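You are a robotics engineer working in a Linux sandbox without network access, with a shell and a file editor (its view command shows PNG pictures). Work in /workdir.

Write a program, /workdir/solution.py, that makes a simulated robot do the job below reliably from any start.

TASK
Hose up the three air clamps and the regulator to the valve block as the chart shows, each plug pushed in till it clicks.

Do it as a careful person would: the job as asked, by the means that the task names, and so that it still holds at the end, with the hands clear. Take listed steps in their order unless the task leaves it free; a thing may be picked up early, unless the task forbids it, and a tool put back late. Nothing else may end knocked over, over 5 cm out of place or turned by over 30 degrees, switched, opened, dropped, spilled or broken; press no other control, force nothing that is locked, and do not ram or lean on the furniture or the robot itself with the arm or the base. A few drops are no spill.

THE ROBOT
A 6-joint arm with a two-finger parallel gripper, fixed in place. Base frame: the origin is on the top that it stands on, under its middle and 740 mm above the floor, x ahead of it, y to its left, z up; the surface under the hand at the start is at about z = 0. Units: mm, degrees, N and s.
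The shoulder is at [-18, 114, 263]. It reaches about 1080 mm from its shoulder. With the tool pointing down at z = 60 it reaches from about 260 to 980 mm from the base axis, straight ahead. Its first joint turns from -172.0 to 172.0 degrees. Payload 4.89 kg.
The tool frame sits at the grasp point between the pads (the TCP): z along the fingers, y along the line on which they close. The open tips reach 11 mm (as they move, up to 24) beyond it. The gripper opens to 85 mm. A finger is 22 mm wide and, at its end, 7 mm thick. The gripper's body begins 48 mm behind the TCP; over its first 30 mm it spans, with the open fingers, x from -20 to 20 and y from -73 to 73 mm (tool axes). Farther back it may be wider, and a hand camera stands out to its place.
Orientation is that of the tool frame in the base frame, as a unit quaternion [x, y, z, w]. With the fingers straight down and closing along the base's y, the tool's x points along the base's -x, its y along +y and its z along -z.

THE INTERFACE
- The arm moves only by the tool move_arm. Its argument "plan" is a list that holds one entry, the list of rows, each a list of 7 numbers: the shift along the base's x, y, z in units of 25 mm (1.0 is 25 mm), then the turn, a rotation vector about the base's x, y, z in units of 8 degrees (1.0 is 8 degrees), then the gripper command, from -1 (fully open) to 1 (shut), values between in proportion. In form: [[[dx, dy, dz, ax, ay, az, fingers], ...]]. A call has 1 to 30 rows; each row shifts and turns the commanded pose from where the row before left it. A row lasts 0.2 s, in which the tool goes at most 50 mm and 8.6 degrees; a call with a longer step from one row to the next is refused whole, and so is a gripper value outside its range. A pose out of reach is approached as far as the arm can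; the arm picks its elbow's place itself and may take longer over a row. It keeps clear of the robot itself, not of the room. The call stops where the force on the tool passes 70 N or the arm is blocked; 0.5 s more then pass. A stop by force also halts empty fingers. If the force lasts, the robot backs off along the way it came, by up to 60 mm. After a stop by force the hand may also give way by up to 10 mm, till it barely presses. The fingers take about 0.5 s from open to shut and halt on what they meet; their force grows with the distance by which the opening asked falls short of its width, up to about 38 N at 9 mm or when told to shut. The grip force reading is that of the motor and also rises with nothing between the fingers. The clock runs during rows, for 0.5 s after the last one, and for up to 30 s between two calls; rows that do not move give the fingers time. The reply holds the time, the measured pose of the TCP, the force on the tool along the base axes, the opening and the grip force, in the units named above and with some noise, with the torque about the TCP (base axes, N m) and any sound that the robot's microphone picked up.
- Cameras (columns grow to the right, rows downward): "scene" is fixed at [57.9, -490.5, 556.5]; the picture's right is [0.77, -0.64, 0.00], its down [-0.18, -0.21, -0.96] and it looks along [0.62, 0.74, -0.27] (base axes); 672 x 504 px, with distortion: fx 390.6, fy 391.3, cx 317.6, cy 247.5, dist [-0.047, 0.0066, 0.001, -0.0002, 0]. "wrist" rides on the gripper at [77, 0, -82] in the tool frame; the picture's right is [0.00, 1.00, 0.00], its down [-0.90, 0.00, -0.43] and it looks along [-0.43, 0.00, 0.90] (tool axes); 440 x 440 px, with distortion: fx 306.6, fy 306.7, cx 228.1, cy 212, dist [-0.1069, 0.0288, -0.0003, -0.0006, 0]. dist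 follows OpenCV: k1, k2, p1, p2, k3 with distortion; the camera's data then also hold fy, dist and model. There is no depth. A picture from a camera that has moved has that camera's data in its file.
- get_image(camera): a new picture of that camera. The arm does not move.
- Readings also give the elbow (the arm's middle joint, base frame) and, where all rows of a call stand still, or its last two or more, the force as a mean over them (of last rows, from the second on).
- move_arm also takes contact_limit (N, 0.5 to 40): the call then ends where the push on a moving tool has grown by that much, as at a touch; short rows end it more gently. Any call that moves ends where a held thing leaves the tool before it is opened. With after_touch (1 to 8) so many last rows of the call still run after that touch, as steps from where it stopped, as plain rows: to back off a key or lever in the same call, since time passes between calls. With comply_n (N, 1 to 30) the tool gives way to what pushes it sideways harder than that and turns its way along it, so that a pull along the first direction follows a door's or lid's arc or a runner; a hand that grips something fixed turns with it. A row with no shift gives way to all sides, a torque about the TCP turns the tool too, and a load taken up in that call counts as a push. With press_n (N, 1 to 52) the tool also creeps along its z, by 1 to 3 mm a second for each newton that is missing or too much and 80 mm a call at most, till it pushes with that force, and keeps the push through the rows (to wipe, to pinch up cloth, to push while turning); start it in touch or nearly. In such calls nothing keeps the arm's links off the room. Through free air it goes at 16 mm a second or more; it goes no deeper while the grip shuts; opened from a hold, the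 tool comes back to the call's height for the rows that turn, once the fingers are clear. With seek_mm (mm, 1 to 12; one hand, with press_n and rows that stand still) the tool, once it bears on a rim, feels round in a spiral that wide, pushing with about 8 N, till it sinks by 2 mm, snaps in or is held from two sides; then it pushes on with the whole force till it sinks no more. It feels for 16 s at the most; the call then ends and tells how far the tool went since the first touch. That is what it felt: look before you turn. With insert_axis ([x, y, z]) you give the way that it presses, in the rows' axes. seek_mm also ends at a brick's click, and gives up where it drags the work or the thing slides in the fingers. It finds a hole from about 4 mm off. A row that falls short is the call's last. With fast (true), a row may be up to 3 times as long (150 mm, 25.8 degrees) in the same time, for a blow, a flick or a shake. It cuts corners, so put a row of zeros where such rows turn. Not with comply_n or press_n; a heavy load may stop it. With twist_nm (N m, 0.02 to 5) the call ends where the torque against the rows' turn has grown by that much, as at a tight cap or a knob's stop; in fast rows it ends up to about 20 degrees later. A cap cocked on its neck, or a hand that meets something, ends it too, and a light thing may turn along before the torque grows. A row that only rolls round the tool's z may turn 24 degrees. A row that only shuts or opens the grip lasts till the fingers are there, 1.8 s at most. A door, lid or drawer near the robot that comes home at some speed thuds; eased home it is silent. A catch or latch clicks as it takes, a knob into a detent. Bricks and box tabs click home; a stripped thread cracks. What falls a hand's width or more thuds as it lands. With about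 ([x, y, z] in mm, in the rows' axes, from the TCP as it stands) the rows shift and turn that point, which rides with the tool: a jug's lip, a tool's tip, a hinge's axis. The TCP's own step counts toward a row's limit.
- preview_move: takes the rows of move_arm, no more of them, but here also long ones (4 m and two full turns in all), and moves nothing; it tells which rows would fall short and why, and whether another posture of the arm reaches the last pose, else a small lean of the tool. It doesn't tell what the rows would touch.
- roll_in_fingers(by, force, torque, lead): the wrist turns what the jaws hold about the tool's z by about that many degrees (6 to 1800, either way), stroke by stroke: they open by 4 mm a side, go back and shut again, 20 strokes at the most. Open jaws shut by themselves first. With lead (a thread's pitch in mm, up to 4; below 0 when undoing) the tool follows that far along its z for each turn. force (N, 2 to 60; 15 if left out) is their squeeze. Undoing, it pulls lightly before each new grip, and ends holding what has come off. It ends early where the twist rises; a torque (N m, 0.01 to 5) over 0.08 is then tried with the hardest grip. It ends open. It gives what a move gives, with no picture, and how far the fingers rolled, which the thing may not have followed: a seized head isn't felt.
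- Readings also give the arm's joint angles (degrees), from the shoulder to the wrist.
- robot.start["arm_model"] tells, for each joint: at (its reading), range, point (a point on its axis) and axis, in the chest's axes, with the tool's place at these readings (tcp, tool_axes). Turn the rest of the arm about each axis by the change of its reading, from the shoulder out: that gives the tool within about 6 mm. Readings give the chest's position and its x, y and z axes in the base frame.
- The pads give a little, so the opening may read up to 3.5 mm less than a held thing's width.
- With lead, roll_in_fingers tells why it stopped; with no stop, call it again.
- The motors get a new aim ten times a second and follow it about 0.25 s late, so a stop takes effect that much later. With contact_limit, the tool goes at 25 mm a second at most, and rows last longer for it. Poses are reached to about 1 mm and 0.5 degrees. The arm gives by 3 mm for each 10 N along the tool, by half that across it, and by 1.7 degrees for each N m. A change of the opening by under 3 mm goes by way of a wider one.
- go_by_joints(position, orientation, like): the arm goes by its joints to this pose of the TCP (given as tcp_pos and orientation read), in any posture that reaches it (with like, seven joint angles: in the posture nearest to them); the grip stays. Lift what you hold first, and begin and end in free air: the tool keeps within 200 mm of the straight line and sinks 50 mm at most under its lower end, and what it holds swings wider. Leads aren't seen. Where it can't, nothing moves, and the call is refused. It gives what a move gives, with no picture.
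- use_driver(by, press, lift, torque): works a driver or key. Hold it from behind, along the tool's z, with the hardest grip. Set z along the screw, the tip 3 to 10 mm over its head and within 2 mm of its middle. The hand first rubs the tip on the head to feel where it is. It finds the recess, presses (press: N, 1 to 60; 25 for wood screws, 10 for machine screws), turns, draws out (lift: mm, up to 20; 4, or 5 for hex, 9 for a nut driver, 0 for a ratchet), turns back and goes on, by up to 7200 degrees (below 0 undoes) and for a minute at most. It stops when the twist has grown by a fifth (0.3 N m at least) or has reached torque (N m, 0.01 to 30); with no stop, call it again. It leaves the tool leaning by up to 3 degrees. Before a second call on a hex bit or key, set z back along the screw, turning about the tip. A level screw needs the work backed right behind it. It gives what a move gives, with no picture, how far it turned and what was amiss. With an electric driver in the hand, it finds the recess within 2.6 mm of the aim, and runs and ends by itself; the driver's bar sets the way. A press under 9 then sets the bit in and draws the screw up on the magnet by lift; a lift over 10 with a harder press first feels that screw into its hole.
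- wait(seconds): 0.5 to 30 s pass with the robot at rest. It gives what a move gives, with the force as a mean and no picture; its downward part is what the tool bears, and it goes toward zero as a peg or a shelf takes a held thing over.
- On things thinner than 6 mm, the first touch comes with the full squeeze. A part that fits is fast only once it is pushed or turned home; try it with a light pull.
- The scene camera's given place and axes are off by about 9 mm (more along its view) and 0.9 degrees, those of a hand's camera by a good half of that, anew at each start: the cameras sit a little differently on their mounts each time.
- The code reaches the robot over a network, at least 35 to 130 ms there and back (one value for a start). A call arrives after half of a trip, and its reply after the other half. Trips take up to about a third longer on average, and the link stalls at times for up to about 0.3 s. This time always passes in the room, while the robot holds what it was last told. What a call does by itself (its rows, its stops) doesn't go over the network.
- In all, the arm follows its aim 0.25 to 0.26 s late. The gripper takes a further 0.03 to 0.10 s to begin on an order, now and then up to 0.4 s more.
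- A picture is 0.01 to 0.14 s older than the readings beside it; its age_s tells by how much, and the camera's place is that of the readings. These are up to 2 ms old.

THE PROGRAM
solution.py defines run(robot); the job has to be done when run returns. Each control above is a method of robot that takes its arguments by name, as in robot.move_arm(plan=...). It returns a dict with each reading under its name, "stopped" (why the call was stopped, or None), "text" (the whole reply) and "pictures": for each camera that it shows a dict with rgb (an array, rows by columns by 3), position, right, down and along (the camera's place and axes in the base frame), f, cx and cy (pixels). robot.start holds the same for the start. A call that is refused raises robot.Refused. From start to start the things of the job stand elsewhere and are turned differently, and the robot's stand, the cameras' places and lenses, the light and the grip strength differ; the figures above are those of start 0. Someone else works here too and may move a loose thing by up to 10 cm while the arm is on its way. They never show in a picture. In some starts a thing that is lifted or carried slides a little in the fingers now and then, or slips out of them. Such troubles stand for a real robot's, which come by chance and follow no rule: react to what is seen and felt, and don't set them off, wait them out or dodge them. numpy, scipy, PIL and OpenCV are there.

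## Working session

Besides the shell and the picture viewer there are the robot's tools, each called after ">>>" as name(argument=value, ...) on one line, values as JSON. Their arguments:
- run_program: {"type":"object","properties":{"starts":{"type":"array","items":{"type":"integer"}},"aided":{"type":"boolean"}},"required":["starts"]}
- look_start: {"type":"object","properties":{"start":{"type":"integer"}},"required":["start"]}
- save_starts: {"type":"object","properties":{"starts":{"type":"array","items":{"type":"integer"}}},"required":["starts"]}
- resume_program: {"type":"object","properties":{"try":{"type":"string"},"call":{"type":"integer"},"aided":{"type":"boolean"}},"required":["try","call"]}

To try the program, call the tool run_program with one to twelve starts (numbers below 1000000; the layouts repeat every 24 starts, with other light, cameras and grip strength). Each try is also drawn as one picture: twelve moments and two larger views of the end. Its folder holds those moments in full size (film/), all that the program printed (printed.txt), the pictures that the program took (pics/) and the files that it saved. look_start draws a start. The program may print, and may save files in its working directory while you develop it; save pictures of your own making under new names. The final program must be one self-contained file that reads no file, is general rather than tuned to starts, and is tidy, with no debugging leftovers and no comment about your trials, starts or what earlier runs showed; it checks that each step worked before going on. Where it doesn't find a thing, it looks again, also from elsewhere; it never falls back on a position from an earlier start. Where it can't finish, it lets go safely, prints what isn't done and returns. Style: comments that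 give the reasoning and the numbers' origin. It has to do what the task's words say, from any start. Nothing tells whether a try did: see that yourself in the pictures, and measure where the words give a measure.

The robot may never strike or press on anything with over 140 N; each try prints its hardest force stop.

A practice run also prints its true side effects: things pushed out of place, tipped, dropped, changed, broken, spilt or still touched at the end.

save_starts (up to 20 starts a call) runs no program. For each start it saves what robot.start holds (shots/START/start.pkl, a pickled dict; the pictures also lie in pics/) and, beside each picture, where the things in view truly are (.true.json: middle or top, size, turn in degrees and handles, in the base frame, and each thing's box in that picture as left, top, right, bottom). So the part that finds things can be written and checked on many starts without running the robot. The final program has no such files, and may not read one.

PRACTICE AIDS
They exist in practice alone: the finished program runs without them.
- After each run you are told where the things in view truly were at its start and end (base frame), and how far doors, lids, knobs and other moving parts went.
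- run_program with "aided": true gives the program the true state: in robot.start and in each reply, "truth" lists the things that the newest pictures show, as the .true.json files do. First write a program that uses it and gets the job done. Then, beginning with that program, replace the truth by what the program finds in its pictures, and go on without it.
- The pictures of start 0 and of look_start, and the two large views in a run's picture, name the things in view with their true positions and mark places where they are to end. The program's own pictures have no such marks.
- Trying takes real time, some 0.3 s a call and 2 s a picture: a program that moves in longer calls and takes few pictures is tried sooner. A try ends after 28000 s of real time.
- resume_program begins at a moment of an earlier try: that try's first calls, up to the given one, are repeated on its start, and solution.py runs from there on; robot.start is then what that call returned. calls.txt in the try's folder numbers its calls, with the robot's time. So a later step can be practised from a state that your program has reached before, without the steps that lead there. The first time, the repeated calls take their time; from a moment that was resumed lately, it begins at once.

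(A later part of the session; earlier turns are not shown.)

```bash
cd /workdir/dev; cat p_base.py p_kin.py p_arm.py p_rail.py
```

```text
from dataclasses import dataclass, field, replace
from functools import cached_property
from itertools import combinations, product

import numpy as np
import cv2
from scipy import ndimage
from scipy.optimize import least_squares
from scipy.spatial import cKDTree
from scipy.spatial.transform import Rotation

UP = np.array([0.0, 0.0, 1.0])
COLOURS = ("red", "blue", "yellow")


class GiveUp(Exception):
    """The job cannot be carried on."""


def heading(degrees):
    return np.array([np.cos(np.radians(degrees)), np.sin(np.radians(degrees)), 0.0])


def wrap(degrees):
    return (degrees + 180.0) % 360.0 - 180.0


def bearing(vector):
    return np.degrees(np.arctan2(vector[1], vector[0]))


def hand(yaw, lean):
    """Tool orientation whose fingers point `lean` degrees from straight down towards `yaw`.

    The fingers close level and across that heading; the camera is on the leading side.
    """
    ahead, s, c = heading(yaw), np.sin(np.radians(lean)), np.cos(np.radians(lean))
    x, z = ahead * c + UP * s, ahead * s - UP * c
    return Rotation.from_matrix(np.c_[x, np.cross(z, x), z])


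class View:
    """A picture with its lens and its place. `mount` corrects the camera's seat on the hand:
    a shift (mm) and a rotation vector (degrees) in the camera's own axes."""

    def __init__(self, picture, mount=(0, 0, 0, 0, 0, 0)):
        self.rgb = np.asarray(picture["rgb"])
        self.K = np.array([[picture["f"], 0, picture["cx"]],
                           [0, picture.get("fy", picture["f"]), picture["cy"]], [0, 0, 1.0]])
        self.dist = np.array(picture.get("dist", np.zeros(5)), float)
        self.told_at = np.array(picture["position"], float)
        self.told_axes = Rotation.from_matrix(np.c_[picture["right"], picture["down"], picture["along"]]).as_matrix()
        self.seat(mount)

    @cached_property
    def tints(self):
        return tints(self.rgb)

    def seat(self, mount):
        self.at = self.told_at + self.told_axes @ np.array(mount[:3], float)
        self.axes = self.told_axes @ Rotation.from_rotvec(np.array(mount[3:], float), degrees=True).as_matrix()

    def project(self, points):
        """Pixels of points; those behind or far beside the lens land outside the picture."""
        c = (np.asarray(points, float) - self.at) @ self.axes
        depth = np.maximum(c[..., 2], 1e-3)
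        x, y = np.clip(c[..., 0] / depth, -2, 2), np.clip(c[..., 1] / depth, -2, 2)
        k1, k2, p1, p2, k3 = self.dist
        r2 = x * x + y * y
        gain = 1 + r2 * (k1 + r2 * (k2 + r2 * k3))
        u = x * gain + 2 * p1 * x * y + p2 * (r2 + 2 * x * x)
        v = y * gain + p1 * (r2 + 2 * y * y) + 2 * p2 * x * y
        pixels = np.stack([u * self.K[0, 0] + self.K[0, 2], v * self.K[1, 1] + self.K[1, 2]], -1)
        return np.where(c[..., 2:] > 1, pixels, -1000.0)

    def straighten(self, pixels):
        """Pixels as points on the plane one unit ahead of an ideal lens."""
        return cv2.undistortPoints(np.asarray(pixels, float).reshape(-1, 1, 2), self.K, self.dist)[:, 0]

    def on_plane(self, pixels, origin, normal=UP):
        flat = self.straighten(pixels)
        rays = np.c_[flat, np.ones(len(flat))] @ self.axes.T
        reach = (np.asarray(origin) - self.at) @ normal / (rays @ normal)
        return self.at + rays * np.where(reach > 0, reach, 1e6)[:, None]

    def sees(self, points, margin=0):
        pixels = self.project(points)
        return np.all((pixels >= margin) & (pixels <= np.array(self.rgb.shape[1::-1]) - 1 - margin), -1)

    def sample(self, image, points):
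        """Values of an image of this view at a 2-D array of points; 0 outside it."""
        return cv2.remap(image, self.project(points).astype(np.float32), None, cv2.INTER_LINEAR)


def tints(rgb):
    """How strongly each pixel shows each hose colour: about 1 on a plug, 0 on anything grey.

    The colour cast is taken out first: most of any picture here is grey. The strength is the
    saturation, which hardly depends on the light (0.6 on all three plastics). Hue limits lie
    halfway to the nearest other paint, the orange clamp and the green frames.
    """
    pixels = rgb[::4, ::4].reshape(-1, 3).astype(np.float32) + 1
    pixels = pixels[(pixels.max(1) < 250) & (pixels.mean(1) >= np.percentile(pixels.mean(1), 30))]
    cast = np.median(pixels / pixels.mean(1, keepdims=True), 0)
    r, g, b = np.moveaxis(rgb.astype(np.float32) / cast, -1, 0)
    bright = np.maximum(np.maximum(r, g), b) + 12
    warm = (g - b) / np.maximum(r - b, 1)
    cool = (g - r) / np.maximum(b - r, 1)
    chromas = {"red": (r - np.maximum(g, b)) * (warm < 0.2) * (warm > -0.4),
               "yellow": (r - b) * (warm > 0.5) * (warm < 1.15),
               "blue": (b - r) * (cool > -0.05) * (cool < 0.65)}
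    result = {}
    for colour, chroma in chromas.items():
        chroma = np.maximum(chroma * (bright > 45), 0).astype(np.float32)
        # Blur widens what is saturated, so an edge is put where the chroma is down to about half.
        share = chroma / (cv2.dilate(chroma, np.ones((5, 5))) + 1)
        result[colour] = (np.clip(chroma / bright / 0.5, 0, 1) * np.clip((share - 0.25) / 0.35, 0, 1)).astype(np.float32)
    return result


def rough_hose_area(views):
    """Middle of the hoses on the bench and the direction in which they are spread, or None.

    Yellow is used since nothing else on the bench has it. Its lines on the chart are told apart
    by their white ground.
    """
    cells = []
    for view in views:
        bright = view.rgb.max(2)
        ground = cv2.medianBlur(view.rgb.min(2), 15)
        rows, cols = np.nonzero((view.tints["yellow"] > 0.55) & (ground < 0.72 * bright))
        if len(rows):
            points = view.on_plane(np.c_[cols, rows], 5 * UP)[:, :2]
            cells += list(np.round(points[np.linalg.norm(points, axis=1) < 1100] / 10))
    if len(cells) < 20:
        return None
    cells = np.unique(cells, axis=0) * 10
    # Keep the densest patch of the size that three hoses lying abreast can have.
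    tree = cKDTree(cells)
    middle = cells[np.argmax(tree.query_ball_point(cells, 250, return_length=True))]
    for _ in range(3):
        patch = cells[tree.query_ball_point(middle, 350)]
        middle = patch.mean(0)
    spread = np.linalg.svd(patch - middle, full_matrices=False)[2][0]
    return np.r_[middle, 0], bearing(spread if spread @ middle > 0 else -spread)
from p_base import *  #DEV


class Kinematics:
    """The arm's joints for a tool pose, to tell in advance how far it has to stretch."""

    def __init__(self, start):
        model = start["arm_model"]
        self.real = [i for i, axis in enumerate(model["axis"]) if np.any(axis)]
        self.rest, self.range, self.points, self.axes = (
            np.array(model[key], float)[self.real] for key in ("at", "range", "point", "axis"))
        chest = np.array(start["chest position"], float)
        self.points += chest
        self.tcp, self.tool = model["tcp"] + chest, np.array(model["tool_axes"], float).T

    def chain(self, joints):
        """Points on the joints' axes, the axes, and the tool's place and axes."""
        turn, shift, points, axes = np.eye(3), np.zeros(3), [], []
        for point, axis, angle in zip(self.points, self.axes, np.radians(joints - self.rest)):
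            points.append(turn @ point + shift)
            axes.append(turn @ axis)
            step = cv2.Rodrigues(axes[-1] * angle)[0]
            turn, shift = step @ turn, step @ (shift - points[-1]) + points[-1]
        return np.array(points), np.array(axes), turn @ self.tcp + shift, turn @ self.tool

    def solve(self, pose, joints):
        """Joints for the pose in the posture of the given ones, or None (damped Newton steps)."""
        wanted = pose[1].as_matrix()
        for _ in range(60):
            points, axes, tcp, tool = self.chain(joints)
            miss = np.r_[(pose[0] - tcp) / 300, cv2.Rodrigues(wanted @ tool.T)[0].ravel()]
            if np.linalg.norm(miss) < 1e-3:
                return joints
            jacobian = np.c_[np.cross(axes, tcp - points) / 300, axes].T
            step = np.degrees(jacobian.T @ np.linalg.solve(jacobian @ jacobian.T + 2e-3 * np.eye(6), miss))
            joints = np.clip(joints + step / max(1, abs(step).max() / 20), *self.range.T)
        return None
from p_kin import *  #DEV

# The camera's seat in the tool frame and its lean towards the fingers, from the robot's data sheet.
CAMERA_AT = np.array([77.0, 0.0, -82.0])
CAMERA_LEAN = 25.5


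def camera_pose(eye, yaw, lean=CAMERA_LEAN):
    """Tool pose that puts the hand camera at `eye`; with the default lean it looks straight down."""
    turn = hand(yaw, lean)
    return np.asarray(eye) - turn.apply(CAMERA_AT), turn


def turned(pose, pivot, rotation_vector):
    """The pose swung about a point (degrees)."""
    turn = Rotation.from_rotvec(rotation_vector, degrees=True)
    return pivot + turn.apply(pose[0] - pivot), turn * pose[1]


class Arm:
    """Moves in absolute poses. Rows are relative to the commanded pose, so that is kept here."""

    def __init__(self, robot):
        self.robot = robot
        self.reply = robot.start
        self.kinematics = Kinematics(robot.start)
        self.aim = self.pose()
        self.grip = 1 - 2 * min(self.reply["opening"], 85) / 85
        self.mount = np.zeros(6)
        self.sounds = []

    def pose(self):
        return np.array(self.reply["tcp_pos"], float), Rotation.from_quat(self.reply["orientation"])

    def force(self):
        return np.array(self.reply.get("mean force", self.reply["ft_force"]), float)

    def reaches(self, *poses, bent=30):
        """Whether the poses leave the elbow bent by so many degrees and the arm clear of itself.
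        A flatter upper arm would come down on the clamps, which end 50 mm below the shoulder."""
        joints = np.array(self.reply["joint angles"], float)[self.kinematics.real]
        for pose in poses:
            joints = self.kinematics.solve(pose, joints)
            if joints is None or joints[1] > 82 or not bent < joints[2] < 150 or joints[4] < 15 or abs(joints[5]) > 165:
                return False
        return True

    def send(self, rows, **options):
        """Run rows of (shift in mm, turn in degrees). Returns False if they did not all run."""
        for first in range(0, len(rows), 30):
            part = rows[first:first + 30]
            plan = [[*map(float, np.r_[np.divide(d, 25), np.divide(w, 8)]), float(self.grip)] for d, w in part]
            self.reply = self.robot.move_arm(plan=[plan], **options)
            if self.reply.get("heard"):
                self.sounds.append(str(self.reply["heard"]))
            for d, w in part:
                self.aim = self.aim[0] + d, Rotation.from_rotvec(w, degrees=True) * self.aim[1]
            place, turn = self.pose()
            astray = np.linalg.norm(place - self.aim[0]) > 8 or (turn * self.aim[1].inv()).magnitude() > 0.06
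            if self.reply["stopped"] or astray or "press_n" in options:
                if "contact_limit" not in options and "press_n" not in options:  #DEV
                    print("STOP", self.reply["stopped"], astray, place, self.aim[0].round(), self.reply["joint angles"])  #DEV
                self.aim = place, turn
                return False
        return True

    def rows_to(self, poses, step):
        rows, (p0, r0) = [], self.aim
        for p, r in poses:
            d, w = np.asarray(p) - p0, (r * r0.inv()).as_rotvec(degrees=True)
            count = int(np.ceil(max(np.linalg.norm(d) / step, np.linalg.norm(w) / min(8, step / 3), 1)))
            rows += [(d / count, w / count)] * count
            p0, r0 = np.asarray(p), r
        return rows

    def go(self, *poses, step=45, opening=None, rest=0, **options):
        """Straight lines through the poses, `step` mm a row; `rest` still rows let the arm settle."""
        if opening is not None:
            self.grip = 1 - 2 * opening / 85
        return self.send(self.rows_to(poses, step) + [(np.zeros(3), np.zeros(3))] * rest, **options)

    def shift(self, by, **options):
        return self.go((self.aim[0] + by, self.aim[1]), **options)

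    def relax(self, way):
        """After a push the aim lies deeper than the tool. Ease off, then take the aim from the tool."""
        for _ in range(4):
            push = -self.force() @ way
            if push < 2:
                break
            self.shift(-0.2 * push * way, rest=2)
        self.aim = self.pose()

    def fingers(self, opening, rows=3):
        self.go(opening=opening, rest=rows)

    def swing(self, pose):
        """Up, round the first joint and down. A straight line could fold the elbow out backwards."""
        (p0, r0), (p1, r1) = self.aim, pose
        hub = self.kinematics.points[0] * [1, 1, 0] + max(p0[2] + 30, p1[2]) * UP
        radii = [np.linalg.norm((p - hub)[:2]) for p in (p0, p1)]
        start, sweep = bearing(p0 - hub), bearing(p1 - hub) - bearing(p0 - hub)
        turn = (r1 * r0.inv()).as_rotvec()
        arc = [(hub + np.interp(t, [0, 1], radii) * heading(start + t * sweep), Rotation.from_rotvec(t * turn) * r0)
               for t in np.linspace(0, 1, 7)]
        return self.go(*arc, pose, opening=85, rest=1)

    def look(self, camera="wrist"):
        picture = self.robot.get_image(camera=camera)["pictures"][camera]
        return View(picture, self.mount) if camera == "wrist" else View(picture)
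from p_arm import *  #DEV

# The ports from left to right, with their ring colour and their place along the rail (mm from P),
# as triangulated with the hand camera. All lie in one upright face.
PORTS = [("REGULATOR OUT", "red", -187), ("GREEN CLOSE", "blue", -105), ("GREEN OPEN", "yellow", -69),
         ("P", "red", 0), ("1A", "blue", 36), ("1B", "yellow", 72), ("2A", "blue", 108),
         ("2B", "yellow", 144), ("3A", "blue", 180), ("3B", "yellow", 216),
         ("ORANGE CLOSE", "blue", 285), ("ORANGE OPEN", "yellow", 321),
         ("WHITE CLOSE", "blue", 385), ("WHITE OPEN", "yellow", 421)]
PORT_NAME, PORT_COLOUR, PORT_U = (np.array(column) for column in zip(*PORTS))
PORT_HEIGHT = 50.0
RING_RADIUS = 12.0


class Rail:
    """Frame of the rail: u along the ports, n into them, z up; origin on the bench under port P."""

    def __init__(self, x, y, z, yaw):
        self.values = np.array([x, y, z, yaw], float)
        self.origin, self.yaw = self.values[:3], yaw
        self.u, self.n = heading(yaw - 90), heading(yaw)

    def at(self, u, n, z):
        u, n, z = (np.asarray(v, float)[..., None] for v in (u, n, z))
        return self.origin + u * self.u + n * self.n + z * UP

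    def local(self, points):
        return (np.asarray(points) - self.origin) @ np.c_[self.u, self.n, UP]

    def port(self, index):
        return self.at(PORT_U[index], 0, PORT_HEIGHT)


def match_rail(view):
    """The rail's rough frame from one high view, by laying the port pattern over colour spots."""
    spots = {}
    for colour, tint in view.tints.items():
        solid = (tint > 0.5) & (view.rgb.max(2) > 70)
        _, _, stats, middles = cv2.connectedComponentsWithStats(solid.astype(np.uint8))
        small = (stats[:, cv2.CC_STAT_AREA] > 12) & (stats[:, 2:4].max(1) < 32)
        spots[colour] = view.on_plane(middles[small], PORT_HEIGHT * UP) if small.any() else np.zeros((0, 3))

    def matches(rail, within):
        found = []
        for index, colour in enumerate(PORT_COLOUR):
            gaps = np.linalg.norm(spots[colour] - rail.port(index), axis=1)
            if len(gaps) and gaps.min() < within:
                found.append((index, spots[colour][gaps.argmin()]))
        return found

    best, best_count = None, 6
    for blue in spots["blue"]:
        for yellow in spots["yellow"]:
            if abs(np.linalg.norm(yellow - blue) - 36) > 5:
                continue
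            yaw = bearing(yellow - blue) + 90
            for u in PORT_U[PORT_COLOUR == "blue"]:
                rail = Rail(*(blue - u * heading(yaw - 90))[:2], 0, yaw)
                for within in (12, 10, 7):
                    found = matches(rail, within)
                    if len(found) < 3:
                        break
                    us, points = PORT_U[[i for i, _ in found]], np.array([p for _, p in found])
                    way = bearing((us - us.mean()) @ points)
                    rail = Rail(*(points.mean(0) - us.mean() * heading(way))[:2], 0, way + 90)
                if len(found) > best_count:
                    best, best_count = rail, len(found)
    return best


def find_rings(view, rail, slack):
    """Pixels of the middles of the whole port rings in view, by port index."""
    us, zs = np.arange(-220, 460, 0.5), np.arange(10, 90, 0.5)
    face = rail.at(us[None, :], 0, zs[:, None])
    outside = ~view.sees(face, 2)
    found = {}
    for colour, tint in view.tints.items():
        labels, _ = ndimage.label(ndimage.binary_fill_holes(view.sample(tint, face) > 0.5))
        for label, box in enumerate(ndimage.find_objects(labels), 1):
            rows, cols = np.nonzero(labels[box] == label)
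            if len(rows) < 500 or ndimage.binary_dilation(labels == label)[outside].any():
                continue
            u, z = us[cols + box[1].start], zs[rows + box[0].start]
            # An even disc spreads by half its radius in every direction.
            radii = 2 * np.sqrt(np.linalg.eigvalsh(np.cov(u, z)))
            index = np.argmin(abs(PORT_U - u.mean()) + 1000 * (PORT_COLOUR != colour))
            if np.all(abs(radii / RING_RADIUS - 1) < slack) and abs(PORT_U[index] - u.mean()) < 18:
                found[index] = view.project(rail.at(u.mean(), 0, z.mean()))
    return found


def fit_rail_and_mount(views, rail):
    """The rail's frame and the camera's true seat together, from the rings seen in several views."""
    mount = np.zeros(6)
    for slack in (0.3, 0.1):
        rings = [find_rings(view, rail, slack) for view in views]
        if sum(len(found) > 1 for found in rings) < 4:
            return None

        def misses(x):
            errors = [x[4:] / [8, 8, 8, 1, 1, 1] * 0.3]  # the seat is told to about 5 mm and half a degree
            for view, found in zip(views, rings):
                view.seat(x[4:])
                if found:
                    errors.append((view.project(Rail(*x[:4]).port(list(found))) - list(found.values())).ravel())
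            return np.concatenate(errors)

        fit = least_squares(misses, np.r_[rail.values, mount], loss="soft_l1", f_scale=0.5)
        rail, mount, error = Rail(*fit.x[:4]), fit.x[4:], np.median(abs(misses(fit.x)))
    return (rail, mount, error) if error < 0.8 else None
```

```bash
cd /workdir/dev; cat p_setup.py p_see.py p_survey.py
```

```text
from p_rail import *  #DEV


def locate_rail(arm):
    """The rail's rough frame, from above the hoses; failing that, from all round the robot."""
    views = [View(picture) for picture in arm.robot.start["pictures"].values()]
    for sweep in (None, None, 45, 0, -45, 70):
        area = rough_hose_area(views)
        if sweep is None and area:
            # The hoses' middle comes out too far along the bench, since far pixels cover more of it.
            middle, along = area
            pose = camera_pose(middle - 130 * heading(along) + 480 * UP, along + 90)
        else:
            pose = camera_pose(560 * heading(sweep or 0) + 480 * UP, (sweep or 0) + 130)
        for _ in range(8):
            if arm.reaches(pose):
                arm.swing(pose)
                views.append(arm.look())
                rail = match_rail(views[-1])
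                if rail:
                    return rail
                break
            pose = pose[0] * [0.95, 0.95, 1], pose[1]
    raise GiveUp("the ports were not found")


def within_reach(arm, rail, pose, pivot):
    """The pose, leant sideways about the pivot just as far as the arm needs to get there, or None."""
    for roll in (0, -10, -20, -30, -40, 10, 20, 30):
        leant = turned(pose, pivot, roll * rail.n)
        if arm.reaches(leant):
            return leant
    return None


def calibrate(arm, rail):
    """Fit the rail and the camera's seat from near views at different headings and leans."""
    views = []
    for back in (0, 25):
        for u, n, z, yaw, lean in [(-130, -110, 85, 0, 50), (-20, -120, 85, -35, 55), (90, -170, 150, 0, 30),
                                   (130, -120, 85, 35, 50), (250, -120, 110, -30, 40), (340, -110, 90, -20, 50)]:
            place = rail.at(u, n - back, z + back)
            pose = within_reach(arm, rail, (place, hand(rail.yaw + yaw, lean)), place)
            if pose and arm.go(pose, rest=1):
                views.append(arm.look())
        fit = fit_rail_and_mount(views, rail)
        if fit:
            rail, arm.mount, error = fit
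            arm.cal = views; print('cal', rail.values.round(2), arm.mount.round(2), round(error, 2))  #DEV
            return rail
    raise GiveUp("the ports could not be measured")


def look_down(arm, rail, u):
    """Three views of the ports and the bench's whole depth round `u`, the steepest first.

    They lie 140 mm apart, which shifts a hanging hose by more than its width against the bench.
    Looking 8 degrees backwards puts nearly everything above the open fingers in the picture.
    """
    def pose(eye_u, n, height):
        eye, roll = rail.at(eye_u, n, height), np.degrees(np.arctan2(0.8 * (eye_u - u), height))
        return turned(camera_pose(eye, rail.yaw, CAMERA_LEAN - 8), eye, roll * rail.n)

    steepest = next((eye_u for eye_u in np.linspace(u, PORT_U.mean(), 12) if arm.reaches(pose(eye_u, -165, 440))), u)
    others = [pose(steepest + aside, n, height) for aside, n, height in
              [(-140, -180, 440), (140, -180, 440), (90, -130, 340), (-280, -165, 440), (280, -165, 440)]]
    views = []
    for each in [other for other in others if arm.reaches(other)][:2] + [pose(steepest, -165, 440)]:
        arm.go(each, opening=85, rest=2)
        views.insert(0, arm.look())
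    return views
from p_setup import *  #DEV


def read_diagram(view, rail):
    """Pairs of port indices that the chart's diagram joins, or None.

    The diagram has the ports in the rail's order and gives each hose a level run of its own,
    so the runs' ends, counted from the left, are the ports.
    """
    # The chart leans back by 25 degrees from an edge 200 mm behind the ports and 180 mm up.
    us, slope = np.arange(-190, 420), np.arange(330, 40, -1)[:, None]
    sheet = rail.at(us, 200 + slope * np.sin(np.radians(25)), 180 + slope * np.cos(np.radians(25)))
    ends = []
    for colour, tint in view.tints.items():
        # Lines that cross cut gaps of up to 10 mm into a run; the legend's swatches are 25 mm long.
        inked = cv2.morphologyEx((view.sample(tint, sheet) > 0.45).astype(np.uint8), cv2.MORPH_CLOSE, np.ones((1, 17)))
        runs = cv2.morphologyEx(cv2.dilate(inked, np.ones((3, 1))), cv2.MORPH_OPEN, np.ones((1, 61)))
        for left, top, width, height, _ in cv2.connectedComponentsWithStats(runs)[2][1:]:
            if height < 16 and left > 0:
                ends += [(left, top, colour), (left + width, top, colour)]
    ends.sort()
    if [colour for _, _, colour in ends] != list(PORT_COLOUR):
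        return None
    pairs = [(i, j) for j in range(len(ends)) for i in range(j) if ends[i][1:] == ends[j][1:]]
    return sorted(pairs) if len(pairs) == 7 else None


def read_chart(arm, rail):
    for u, n, z, lean in [(110, -180, 470, 90), (110, -230, 480, 85), (60, -140, 440, 92), (150, -200, 400, 100)]:
        pose = camera_pose(rail.at(u, n, z), rail.yaw, lean)
        if arm.reaches(pose):
            arm.go(pose, opening=85, rest=1)
            pairs = read_diagram(arm.look(), rail)
            if pairs:
                return pairs
    raise GiveUp("the chart could not be read")


# A plug, measured along its axis from the middle of its hexagonal body (mm).
HEX_HALF_LENGTH, HEX_HALF_WIDTH, STEM_TIP, TUBE_START = 14.0, 8.5, 29.0, -21.0
AXIS_HEIGHT = 7.4  # of a plug that lies on a flat
TUBE_LENGTH, TUBE_RADIUS = 422.0, 4.0


def flat(degrees):
    """Unit vectors on the bench (u, n) for headings counted from n towards -u, as yaw counts."""
    return np.stack([-np.sin(np.radians(degrees)), np.cos(np.radians(degrees))], -1)


def patch(along, across):
    return np.array([(a, b) for a in along for b in across], float)


def spread_out(places, angles, points):
    """Points given as (along, across) for things at these places and headings."""
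    ahead, right = flat(np.asarray(angles))[..., None, :], flat(np.asarray(angles) - 90)[..., None, :]
    return np.asarray(places)[..., None, :] + points[:, :1] * ahead + points[:, 1:] * right


class Plug:
    def __init__(self, colour, place, angle, height=AXIS_HEIGHT, score=1.0):
        self.colour, self.place, self.angle = colour, np.array(place, float), wrap(angle)
        self.height, self.score = height, score

    def at(self, along, across=0.0):
        return self.place + along * flat(self.angle) + across * flat(self.angle - 90)

    def __repr__(self):  #DEV
        return f"{self.colour[0]}({self.place[0]:.0f},{self.place[1]:.0f},{self.angle:.0f}{'' if self.height == AXIS_HEIGHT else f',z{self.height:.0f}'}|{self.score:.2f})"  #DEV


class Bench:
    """Pictures laid flat at one height, one cell a millimetre, in (u, n).

    Of three pictures from different places the middle value is kept. That shows what lies at this
    height and drops the hoses that hang above it, since they shift from picture to picture.
    """

    BODY = patch(np.linspace(-12, 12, 9), np.linspace(-6.5, 6.5, 5))
    ENDS = patch((-18, -17, 17, 18), np.linspace(-7, 7, 5))
    FLANKS = patch(np.linspace(-10, 10, 5), (-11.5, 11.5))
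    TUBE = patch(np.linspace(-36, -24, 5), (-1, 1))
    STEM = patch(np.linspace(21, 33, 5), (-1, 1))

    def __init__(self, rail, views, height=AXIS_HEIGHT):
        self.view, self.rail = views[0], rail  #DEV
        self.height = height
        rim = rail.local(views[0].on_plane([(0, 0), (439, 0), (0, 439), (439, 439)], rail.at(0, 0, height)))[:, :2]
        self.corner = np.maximum(rim.min(0), (-480, -440)).round()
        far = np.maximum(np.minimum(rim.max(0), (700, 20)), self.corner + 50)
        us, ns = np.arange(self.corner[0], far[0]), np.arange(self.corner[1], far[1])
        maps = [view.project(rail.at(us, ns[:, None], height)).astype(np.float32) for view in views]
        layers = []
        for view, pixels in zip(views, maps):
            tint = {colour: cv2.remap(tint, pixels, None, cv2.INTER_LINEAR) for colour, tint in view.tints.items()}
            # The rail's base plate is blue too. Its lip stands 10 mm out and is far darker than a hose.
            bright = cv2.remap(view.rgb.max(2), pixels, None, cv2.INTER_LINEAR)
            tint["blue"][(ns[:, None] > -14) & (bright < 1.15 * np.median(view.rgb.max(2)))] = 0
            layers.append([tint[colour] for colour in COLOURS])
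        # Where blue meets yellow the blur leaves a grey seam, which is closed here.
        covered = [cv2.morphologyEx(np.max(layer, 0), cv2.MORPH_CLOSE, np.ones((5, 5))) for layer in layers]
        self.any, self.always = np.median(covered, 0), np.min(covered, 0)
        # What is covered in every picture may have any colour that shows there in one of them.
        self.tint = dict(zip(COLOURS, np.maximum(np.median(layers, 0), 0.8 * np.max(layers, 0) * self.always)))
        self.first = np.max(layers[0], 0)  # everything in the first picture, at whatever height
        self.lying = np.max(layers, 1).min(0)
        # The open fingers fill the lower corners, give or take the camera's seat.
        clear = np.ones(views[0].rgb.shape[:2], np.float32)
        clear[235:, :160] = clear[235:, 300:] = clear[390:] = 0
        self.seen = cv2.remap(clear, maps[0], None, cv2.INTER_LINEAR)

    def read(self, layer, points):
        cells = (np.asarray(points) - self.corner).astype(np.float32)
        values = cv2.remap(layer, cells.reshape(-1, cells.shape[-2], 2), None, cv2.INTER_LINEAR)
        return values.reshape(cells.shape[:-1])

    def plug_scores(self, colour, places, angles):
        """How like a plug the picture is there: a filled body, cut off at both ends by bare metal,
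        with tube behind it and none ahead. Where another hose hides the body it counts half."""
        own = self.tint[colour]

        def mean(layer, points):
            return self.read(layer, spread_out(places, angles, points)).mean(-1)

        return (0.5 * mean(own, self.BODY) + 0.5 * mean(self.any, self.BODY) - 0.5 * mean(own, self.ENDS)
                - 0.15 * mean(own, self.FLANKS) + 0.2 * (mean(own, self.TUBE) - mean(own, self.STEM) - 1))

    def refine(self, plug, steps=(2, 1, 0.5, 0.25)):
        offsets = np.array([(u, n, a) for u in (-1, 0, 1) for n in (-1, 0, 1) for a in (-3, 0, 3)], float)
        state = np.r_[plug.place, plug.angle]
        for step in np.repeat(steps, 3):
            trials = state + step * offsets
            scores = self.plug_scores(plug.colour, trials[:, :2], trials[:, 2])
            state = trials[scores.argmax()]
        return Plug(plug.colour, state[:2], state[2], self.height, scores.max())

    def plugs(self, colour, near=None):
        """The plugs of this colour at this height, or only those round a given place. Half hidden
        ones score 0.7 or more, tubes that cross 0.65 at most."""
        thick = (cv2.blur(self.any, (13, 13)) > 0.7) & (cv2.blur(self.tint[colour], (13, 13)) > 0.5)
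        places = np.argwhere(thick[::3, ::3])[:, ::-1] * 3 + self.corner
        places = places[(places[:, 1] < -18) & (near is None or np.linalg.norm(places - near, axis=1) < 16)]
        if not len(places):
            return []
        angles = np.arange(0, 360, 12.0)
        scores = np.array([self.plug_scores(colour, places, np.full(len(places), angle)) for angle in angles])
        found, best = [], scores.max(0)
        while best.max() > 0.45:
            k = best.argmax()
            plug = self.refine(Plug(colour, places[k], angles[scores[:, k].argmax()]))
            best[np.linalg.norm(places - places[k], axis=1) < 12] = 0
            if plug.score > 0.68 and all(np.linalg.norm(plug.place - other.place) > 14 for other in found):
                found.append(plug)
        return found

    def sharpness(self, plug):
        """The share of the plug's outline that all pictures fill: near 1 only at its true height."""
        outline = patch(np.linspace(-13, 13, 9), np.linspace(-7.5, 7.5, 9))
        return self.read(self.always, spread_out(plug.place, plug.angle, outline)).mean()

    def follow(self, colour, start, angle, reach=TUBE_LENGTH / 2 + 50):
        """Ways from a tube's end to a little past its middle: for each 5 mm step of a beam search,
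        the places, headings, costs and parents.

        Bare bench costs much, a stretch hidden by another hose or a finger little. The hoses keep
        their U, so a bend is dear in a leg and cheap in the middle. Its cost has a cap, since a
        loop that stands on edge looks like a hairpin.
        """
        own = cv2.blur(self.tint[colour], (3, 3))
        gain = 2 * own + (1 - own) * np.maximum(1.6 * self.any, 1.2 * (1 - self.seen))
        turns = np.array([-75, -45, -26, -15, -8, -3, 0, 3, 8, 15, 26, 45, 75.0])
        places = spread_out(start, angle, patch([0], (-4, -2, 0, 2, 4)))
        angles, costs, steps = np.full(5, float(angle)), np.zeros(5), []
        for length in np.arange(5, reach, 5):
            bend = (turns / 16) ** 2 if length < TUBE_LENGTH / 2 - 45 else (turns / 40) ** 2
            new_angles = angles[:, None] + turns
            new_places = places[:, None] + 5 * flat(new_angles)
            new_costs = (costs[:, None] + np.minimum(bend, 2 + abs(turns) / 20) + 2 - self.read(gain, new_places)).ravel()
            new_angles, new_places = new_angles.ravel(), new_places.reshape(-1, 2)
            order = np.argsort(new_costs)[:3000]
            cells = np.c_[new_places[order] // 2.5, new_angles[order] % 360 // 12] @ [1e7, 1e3, 1]
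            keep = order[np.sort(np.unique(cells, return_index=True)[1])][:600]
            places, angles, costs = new_places[keep], new_angles[keep], new_costs[keep]
            steps.append((places, angles, costs, keep // len(turns)))
        return steps


def way_to(steps, last, index):
    """Places, 5 mm apart, along the followed way that ends in this state."""
    way = []
    for places, _, _, parents in steps[last::-1]:
        way.insert(0, places[index])
        index = parents[index]
    return np.array(way)


def join(one, other):
    """Cost and course of the best tube of the right length made of two followed halves."""
    middle = int(TUBE_LENGTH / 10)
    near = range(middle - 9, len(other))
    # With the root of its cost as a further coordinate, the nearest state is the cheapest to join.
    states = np.vstack([np.c_[other[k][0] / 3, -3 * flat(other[k][1]),
                              np.sqrt(other[k][2] + ((5 * (middle + k + 2) - TUBE_LENGTH) / 14) ** 2)] for k in near])
    origins = [(k, i) for k in near for i in range(len(other[k][0]))]
    places, angles, costs, _ = one[middle]
    gaps, partners = cKDTree(states).query(np.c_[places / 3, 3 * flat(angles), 0 * costs])
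    best = np.argmin(costs + gaps ** 2)
    return costs[best] + gaps[best] ** 2, np.vstack([way_to(one, middle, best), way_to(other, *origins[partners[best]])[::-1]])


def cheapest_pairing(costs, left):
    """Total cost and pairs of the best pairing. An end may stay single (its mate is out of sight)
    at about the cost of a tube that is badly hidden."""
    if not left:
        return 0.0, []
    first, rest = left[0], left[1:]
    total, pairs = cheapest_pairing(costs, rest)
    options = [(total + 20, pairs)]
    for mate in rest:
        total, pairs = cheapest_pairing(costs, [k for k in rest if k != mate])
        options.append((total + costs[first, mate], pairs + [(first, mate)]))
    return min(options)
from p_grasp import *  #DEV


@dataclass
class Hose:
    plugs: list  # those in sight, the left one of the plain U first
    course: np.ndarray = None
    upper: Plug = None  # where its legs cross, the plug of the one on top

    def place(self):
        return np.mean([plug.place for plug in self.plugs], 0)

    def bend(self):
        return self.course[len(self.course) // 2]

    def __repr__(self):  #DEV
        return f"{self.plugs}{'' if not self.upper else 'X' + str(self.plugs.index(self.upper))}"  #DEV


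class Survey:
    """The bench from high up: the loose plugs, how their tubes run and what is in the ports."""

    def __init__(self, rail, views):
        self.rail, self.views = rail, views
        self.single = Bench(rail, views[:1])
        # A plug that has come to rest on other hoses is only sharp at its own height.
        self.levels = [Bench(rail, views, height) for height in (AXIS_HEIGHT, 28, PORT_HEIGHT)]
        self.found = {}
        self.tethers = []  # the ports that hold a hose whose other end is still loose

    def plugs(self, colour):
        """The loose plugs of this colour."""
        if colour not in self.found:
            def on_bench(place, height):
                return self.rail.local(self.views[0].on_plane(self.views[0].project(self.rail.at(*place, height)), self.rail.origin))[0]

            taken = [on_bench((u, -HEX_HALF_LENGTH - gap), PORT_HEIGHT) for port, u in enumerate(PORT_U)
                     if PORT_COLOUR[port] == colour and (gap := self.gap(port)) is not None]
            self.found[colour] = []
            plugs = [plug for level in self.levels for plug in level.plugs(colour) if plug.height == AXIS_HEIGHT or plug.score > 0.8]
            for plug in sorted(plugs, key=lambda plug: plug.height / 200 - plug.score):
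                spot = on_bench(plug.place, plug.height)
                if all(np.linalg.norm(spot - other) > 15 for other in taken):
                    taken.append(spot)
                    self.found[colour].append(plug)
        return self.found[colour]

    def shows(self, port):
        return all(view.sees(self.rail.at(PORT_U[port], [-12, -45], PORT_HEIGHT), 6).all() for view in self.views)

    def gap(self, port):
        """How far the body of the plug in this port stands off the face (mm), or None if it is empty."""
        level, u = self.levels[-1], PORT_U[port]
        backs = np.arange(16, 50, 0.5)
        filled = level.read(level.tint[PORT_COLOUR[port]], spread_out((u, 0), 0, patch(-backs, (-6, -3, 3, 6)))).reshape(-1, 4).mean(1)
        if filled[:12].mean() < 0.7:
            return None
        return backs[np.argmax(filled < 0.4)] - 2 * HEX_HALF_LENGTH

    def tube_costs(self, colour):
        """For each two ends (the loose plugs, then the tethers) the cost and course of a tube between them."""
        plugs, view, rail = self.plugs(colour), self.views[0], self.rail
        ends = [(*plug.at(TUBE_START), plug.height, plug.angle + 180) for plug in plugs]
        ends += [(PORT_U[port], -37, PORT_HEIGHT, 180) for port in self.tethers if PORT_COLOUR[port] == colour]
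        starts = [rail.local(view.on_plane(view.project(rail.at(*end[:3])), rail.at(0, 0, AXIS_HEIGHT)))[0, :2] for end in ends]
        ways = [self.single.follow(colour, start, end[3]) for start, end in zip(starts, ends)]
        costs, courses = np.zeros((len(ends), len(ends))), {}
        for i, j in combinations(range(len(ends)), 2):
            # A loose hose springs back to its U, so its ends are seldom far apart.
            cost, courses[i, j] = join(ways[i], ways[j])
            costs[i, j] = costs[j, i] = cost + np.linalg.norm(starts[i] - starts[j]) / (40 if j >= len(plugs) else 25)
        return costs, courses

    def tube_height(self, colour, stretch):
        """The height at which the other pictures agree best with the first on a stretch of tube."""
        rail, first = self.rail, self.views[0]
        points = (stretch[:, None] + patch((-4, -2, 0, 2, 4), (-4, -2, 0, 2, 4))).reshape(-1, 2)
        weights, points = self.single.read(self.single.tint[colour], points), rail.at(*points.T, AXIS_HEIGHT)
        heights = np.arange(0, 32.0)
        lifted = first.at + (points - first.at) * ((rail.local(first.at)[2] - heights) / (rail.local(first.at)[2] - AXIS_HEIGHT))[:, None, None]
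        agreement = sum(view.sample(view.tints[colour], lifted) @ weights for view in self.views[1:])
        return heights[ndimage.gaussian_filter1d(agreement, 1.5).argmax()]

    def hose(self, plugs, course):
        """The hose with these plugs, which are given the sides that they have in a plain U."""
        legs = [course[:len(course) // 2], course[:len(course) // 2 - 1:-1]]
        right = flat(bearing(plugs[0].place + plugs[1].place - 2 * legs[0][-1]) - 180)
        if (plugs[1].place - plugs[0].place) @ right < 0:
            plugs, legs = plugs[::-1], legs[::-1]
        # Legs that only meet near the bend belong to a U that stands on edge there, which does no harm.
        gaps = np.linalg.norm(legs[0][:30, None] - legs[1][:30], axis=2)
        if gaps.min() > 6:
            return Hose(plugs, course)
        meet = np.unravel_index(gaps.argmin(), gaps.shape)
        before, after = ([leg[max(k + lo, 0):max(k + hi, 1)] for leg, k in zip(legs, meet)] for lo, hi in [(-10, -3), (4, 11)])
        if (after[1].mean(0) - after[0].mean(0)) @ right > 0:  # the traces have swapped legs at the crossing
            after.reverse()
        heights = [sum(self.tube_height(plugs[0].colour, stretch) for stretch in leg) for leg in zip(before, after)]
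        print('  crossed', plugs, *heights)  #DEV
        return Hose(plugs[::-1], course, plugs[np.argmax(heights)])

    def hoses(self, colour):
        """The hoses of this colour that are loose at both ends."""
        plugs, (costs, courses) = self.plugs(colour), self.tube_costs(colour)
        pairs = cheapest_pairing(costs, list(range(len(costs))))[1]
        return ([self.hose([plugs[i], plugs[j]], courses[i, j]) for i, j in pairs if j < len(plugs)]
                + [Hose([plug]) for k, plug in enumerate(plugs) if k not in np.ravel(pairs)])

    def mate(self, port):
        """The loose plug at the other end of the hose that is in this port, and how much dearer the
        next best explanation of the picture is. None if no plug fits."""
        colour = PORT_COLOUR[port]
        plugs, costs = self.plugs(colour), self.tube_costs(colour)[0]
        own = len(plugs) + [tether for tether in self.tethers if PORT_COLOUR[tether] == colour].index(port)
        others = [k for k in range(len(costs)) if k != own]
        totals = [costs[own, k] + cheapest_pairing(costs, [i for i in others if i != k])[0] for k in range(len(plugs))]
        totals.append(60 + cheapest_pairing(costs, others)[0])
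        best, second = np.argsort(totals + [np.inf])[:2]
        print('  mate', *[(p, round(t), round(c)) for p, t, c in zip(plugs, totals, costs[own]) if t < min(totals) + 40], round(totals[-1]))  #DEV
        return (plugs[best], (totals + [np.inf])[second] - totals[best]) if best < len(plugs) else (None, 0)
```

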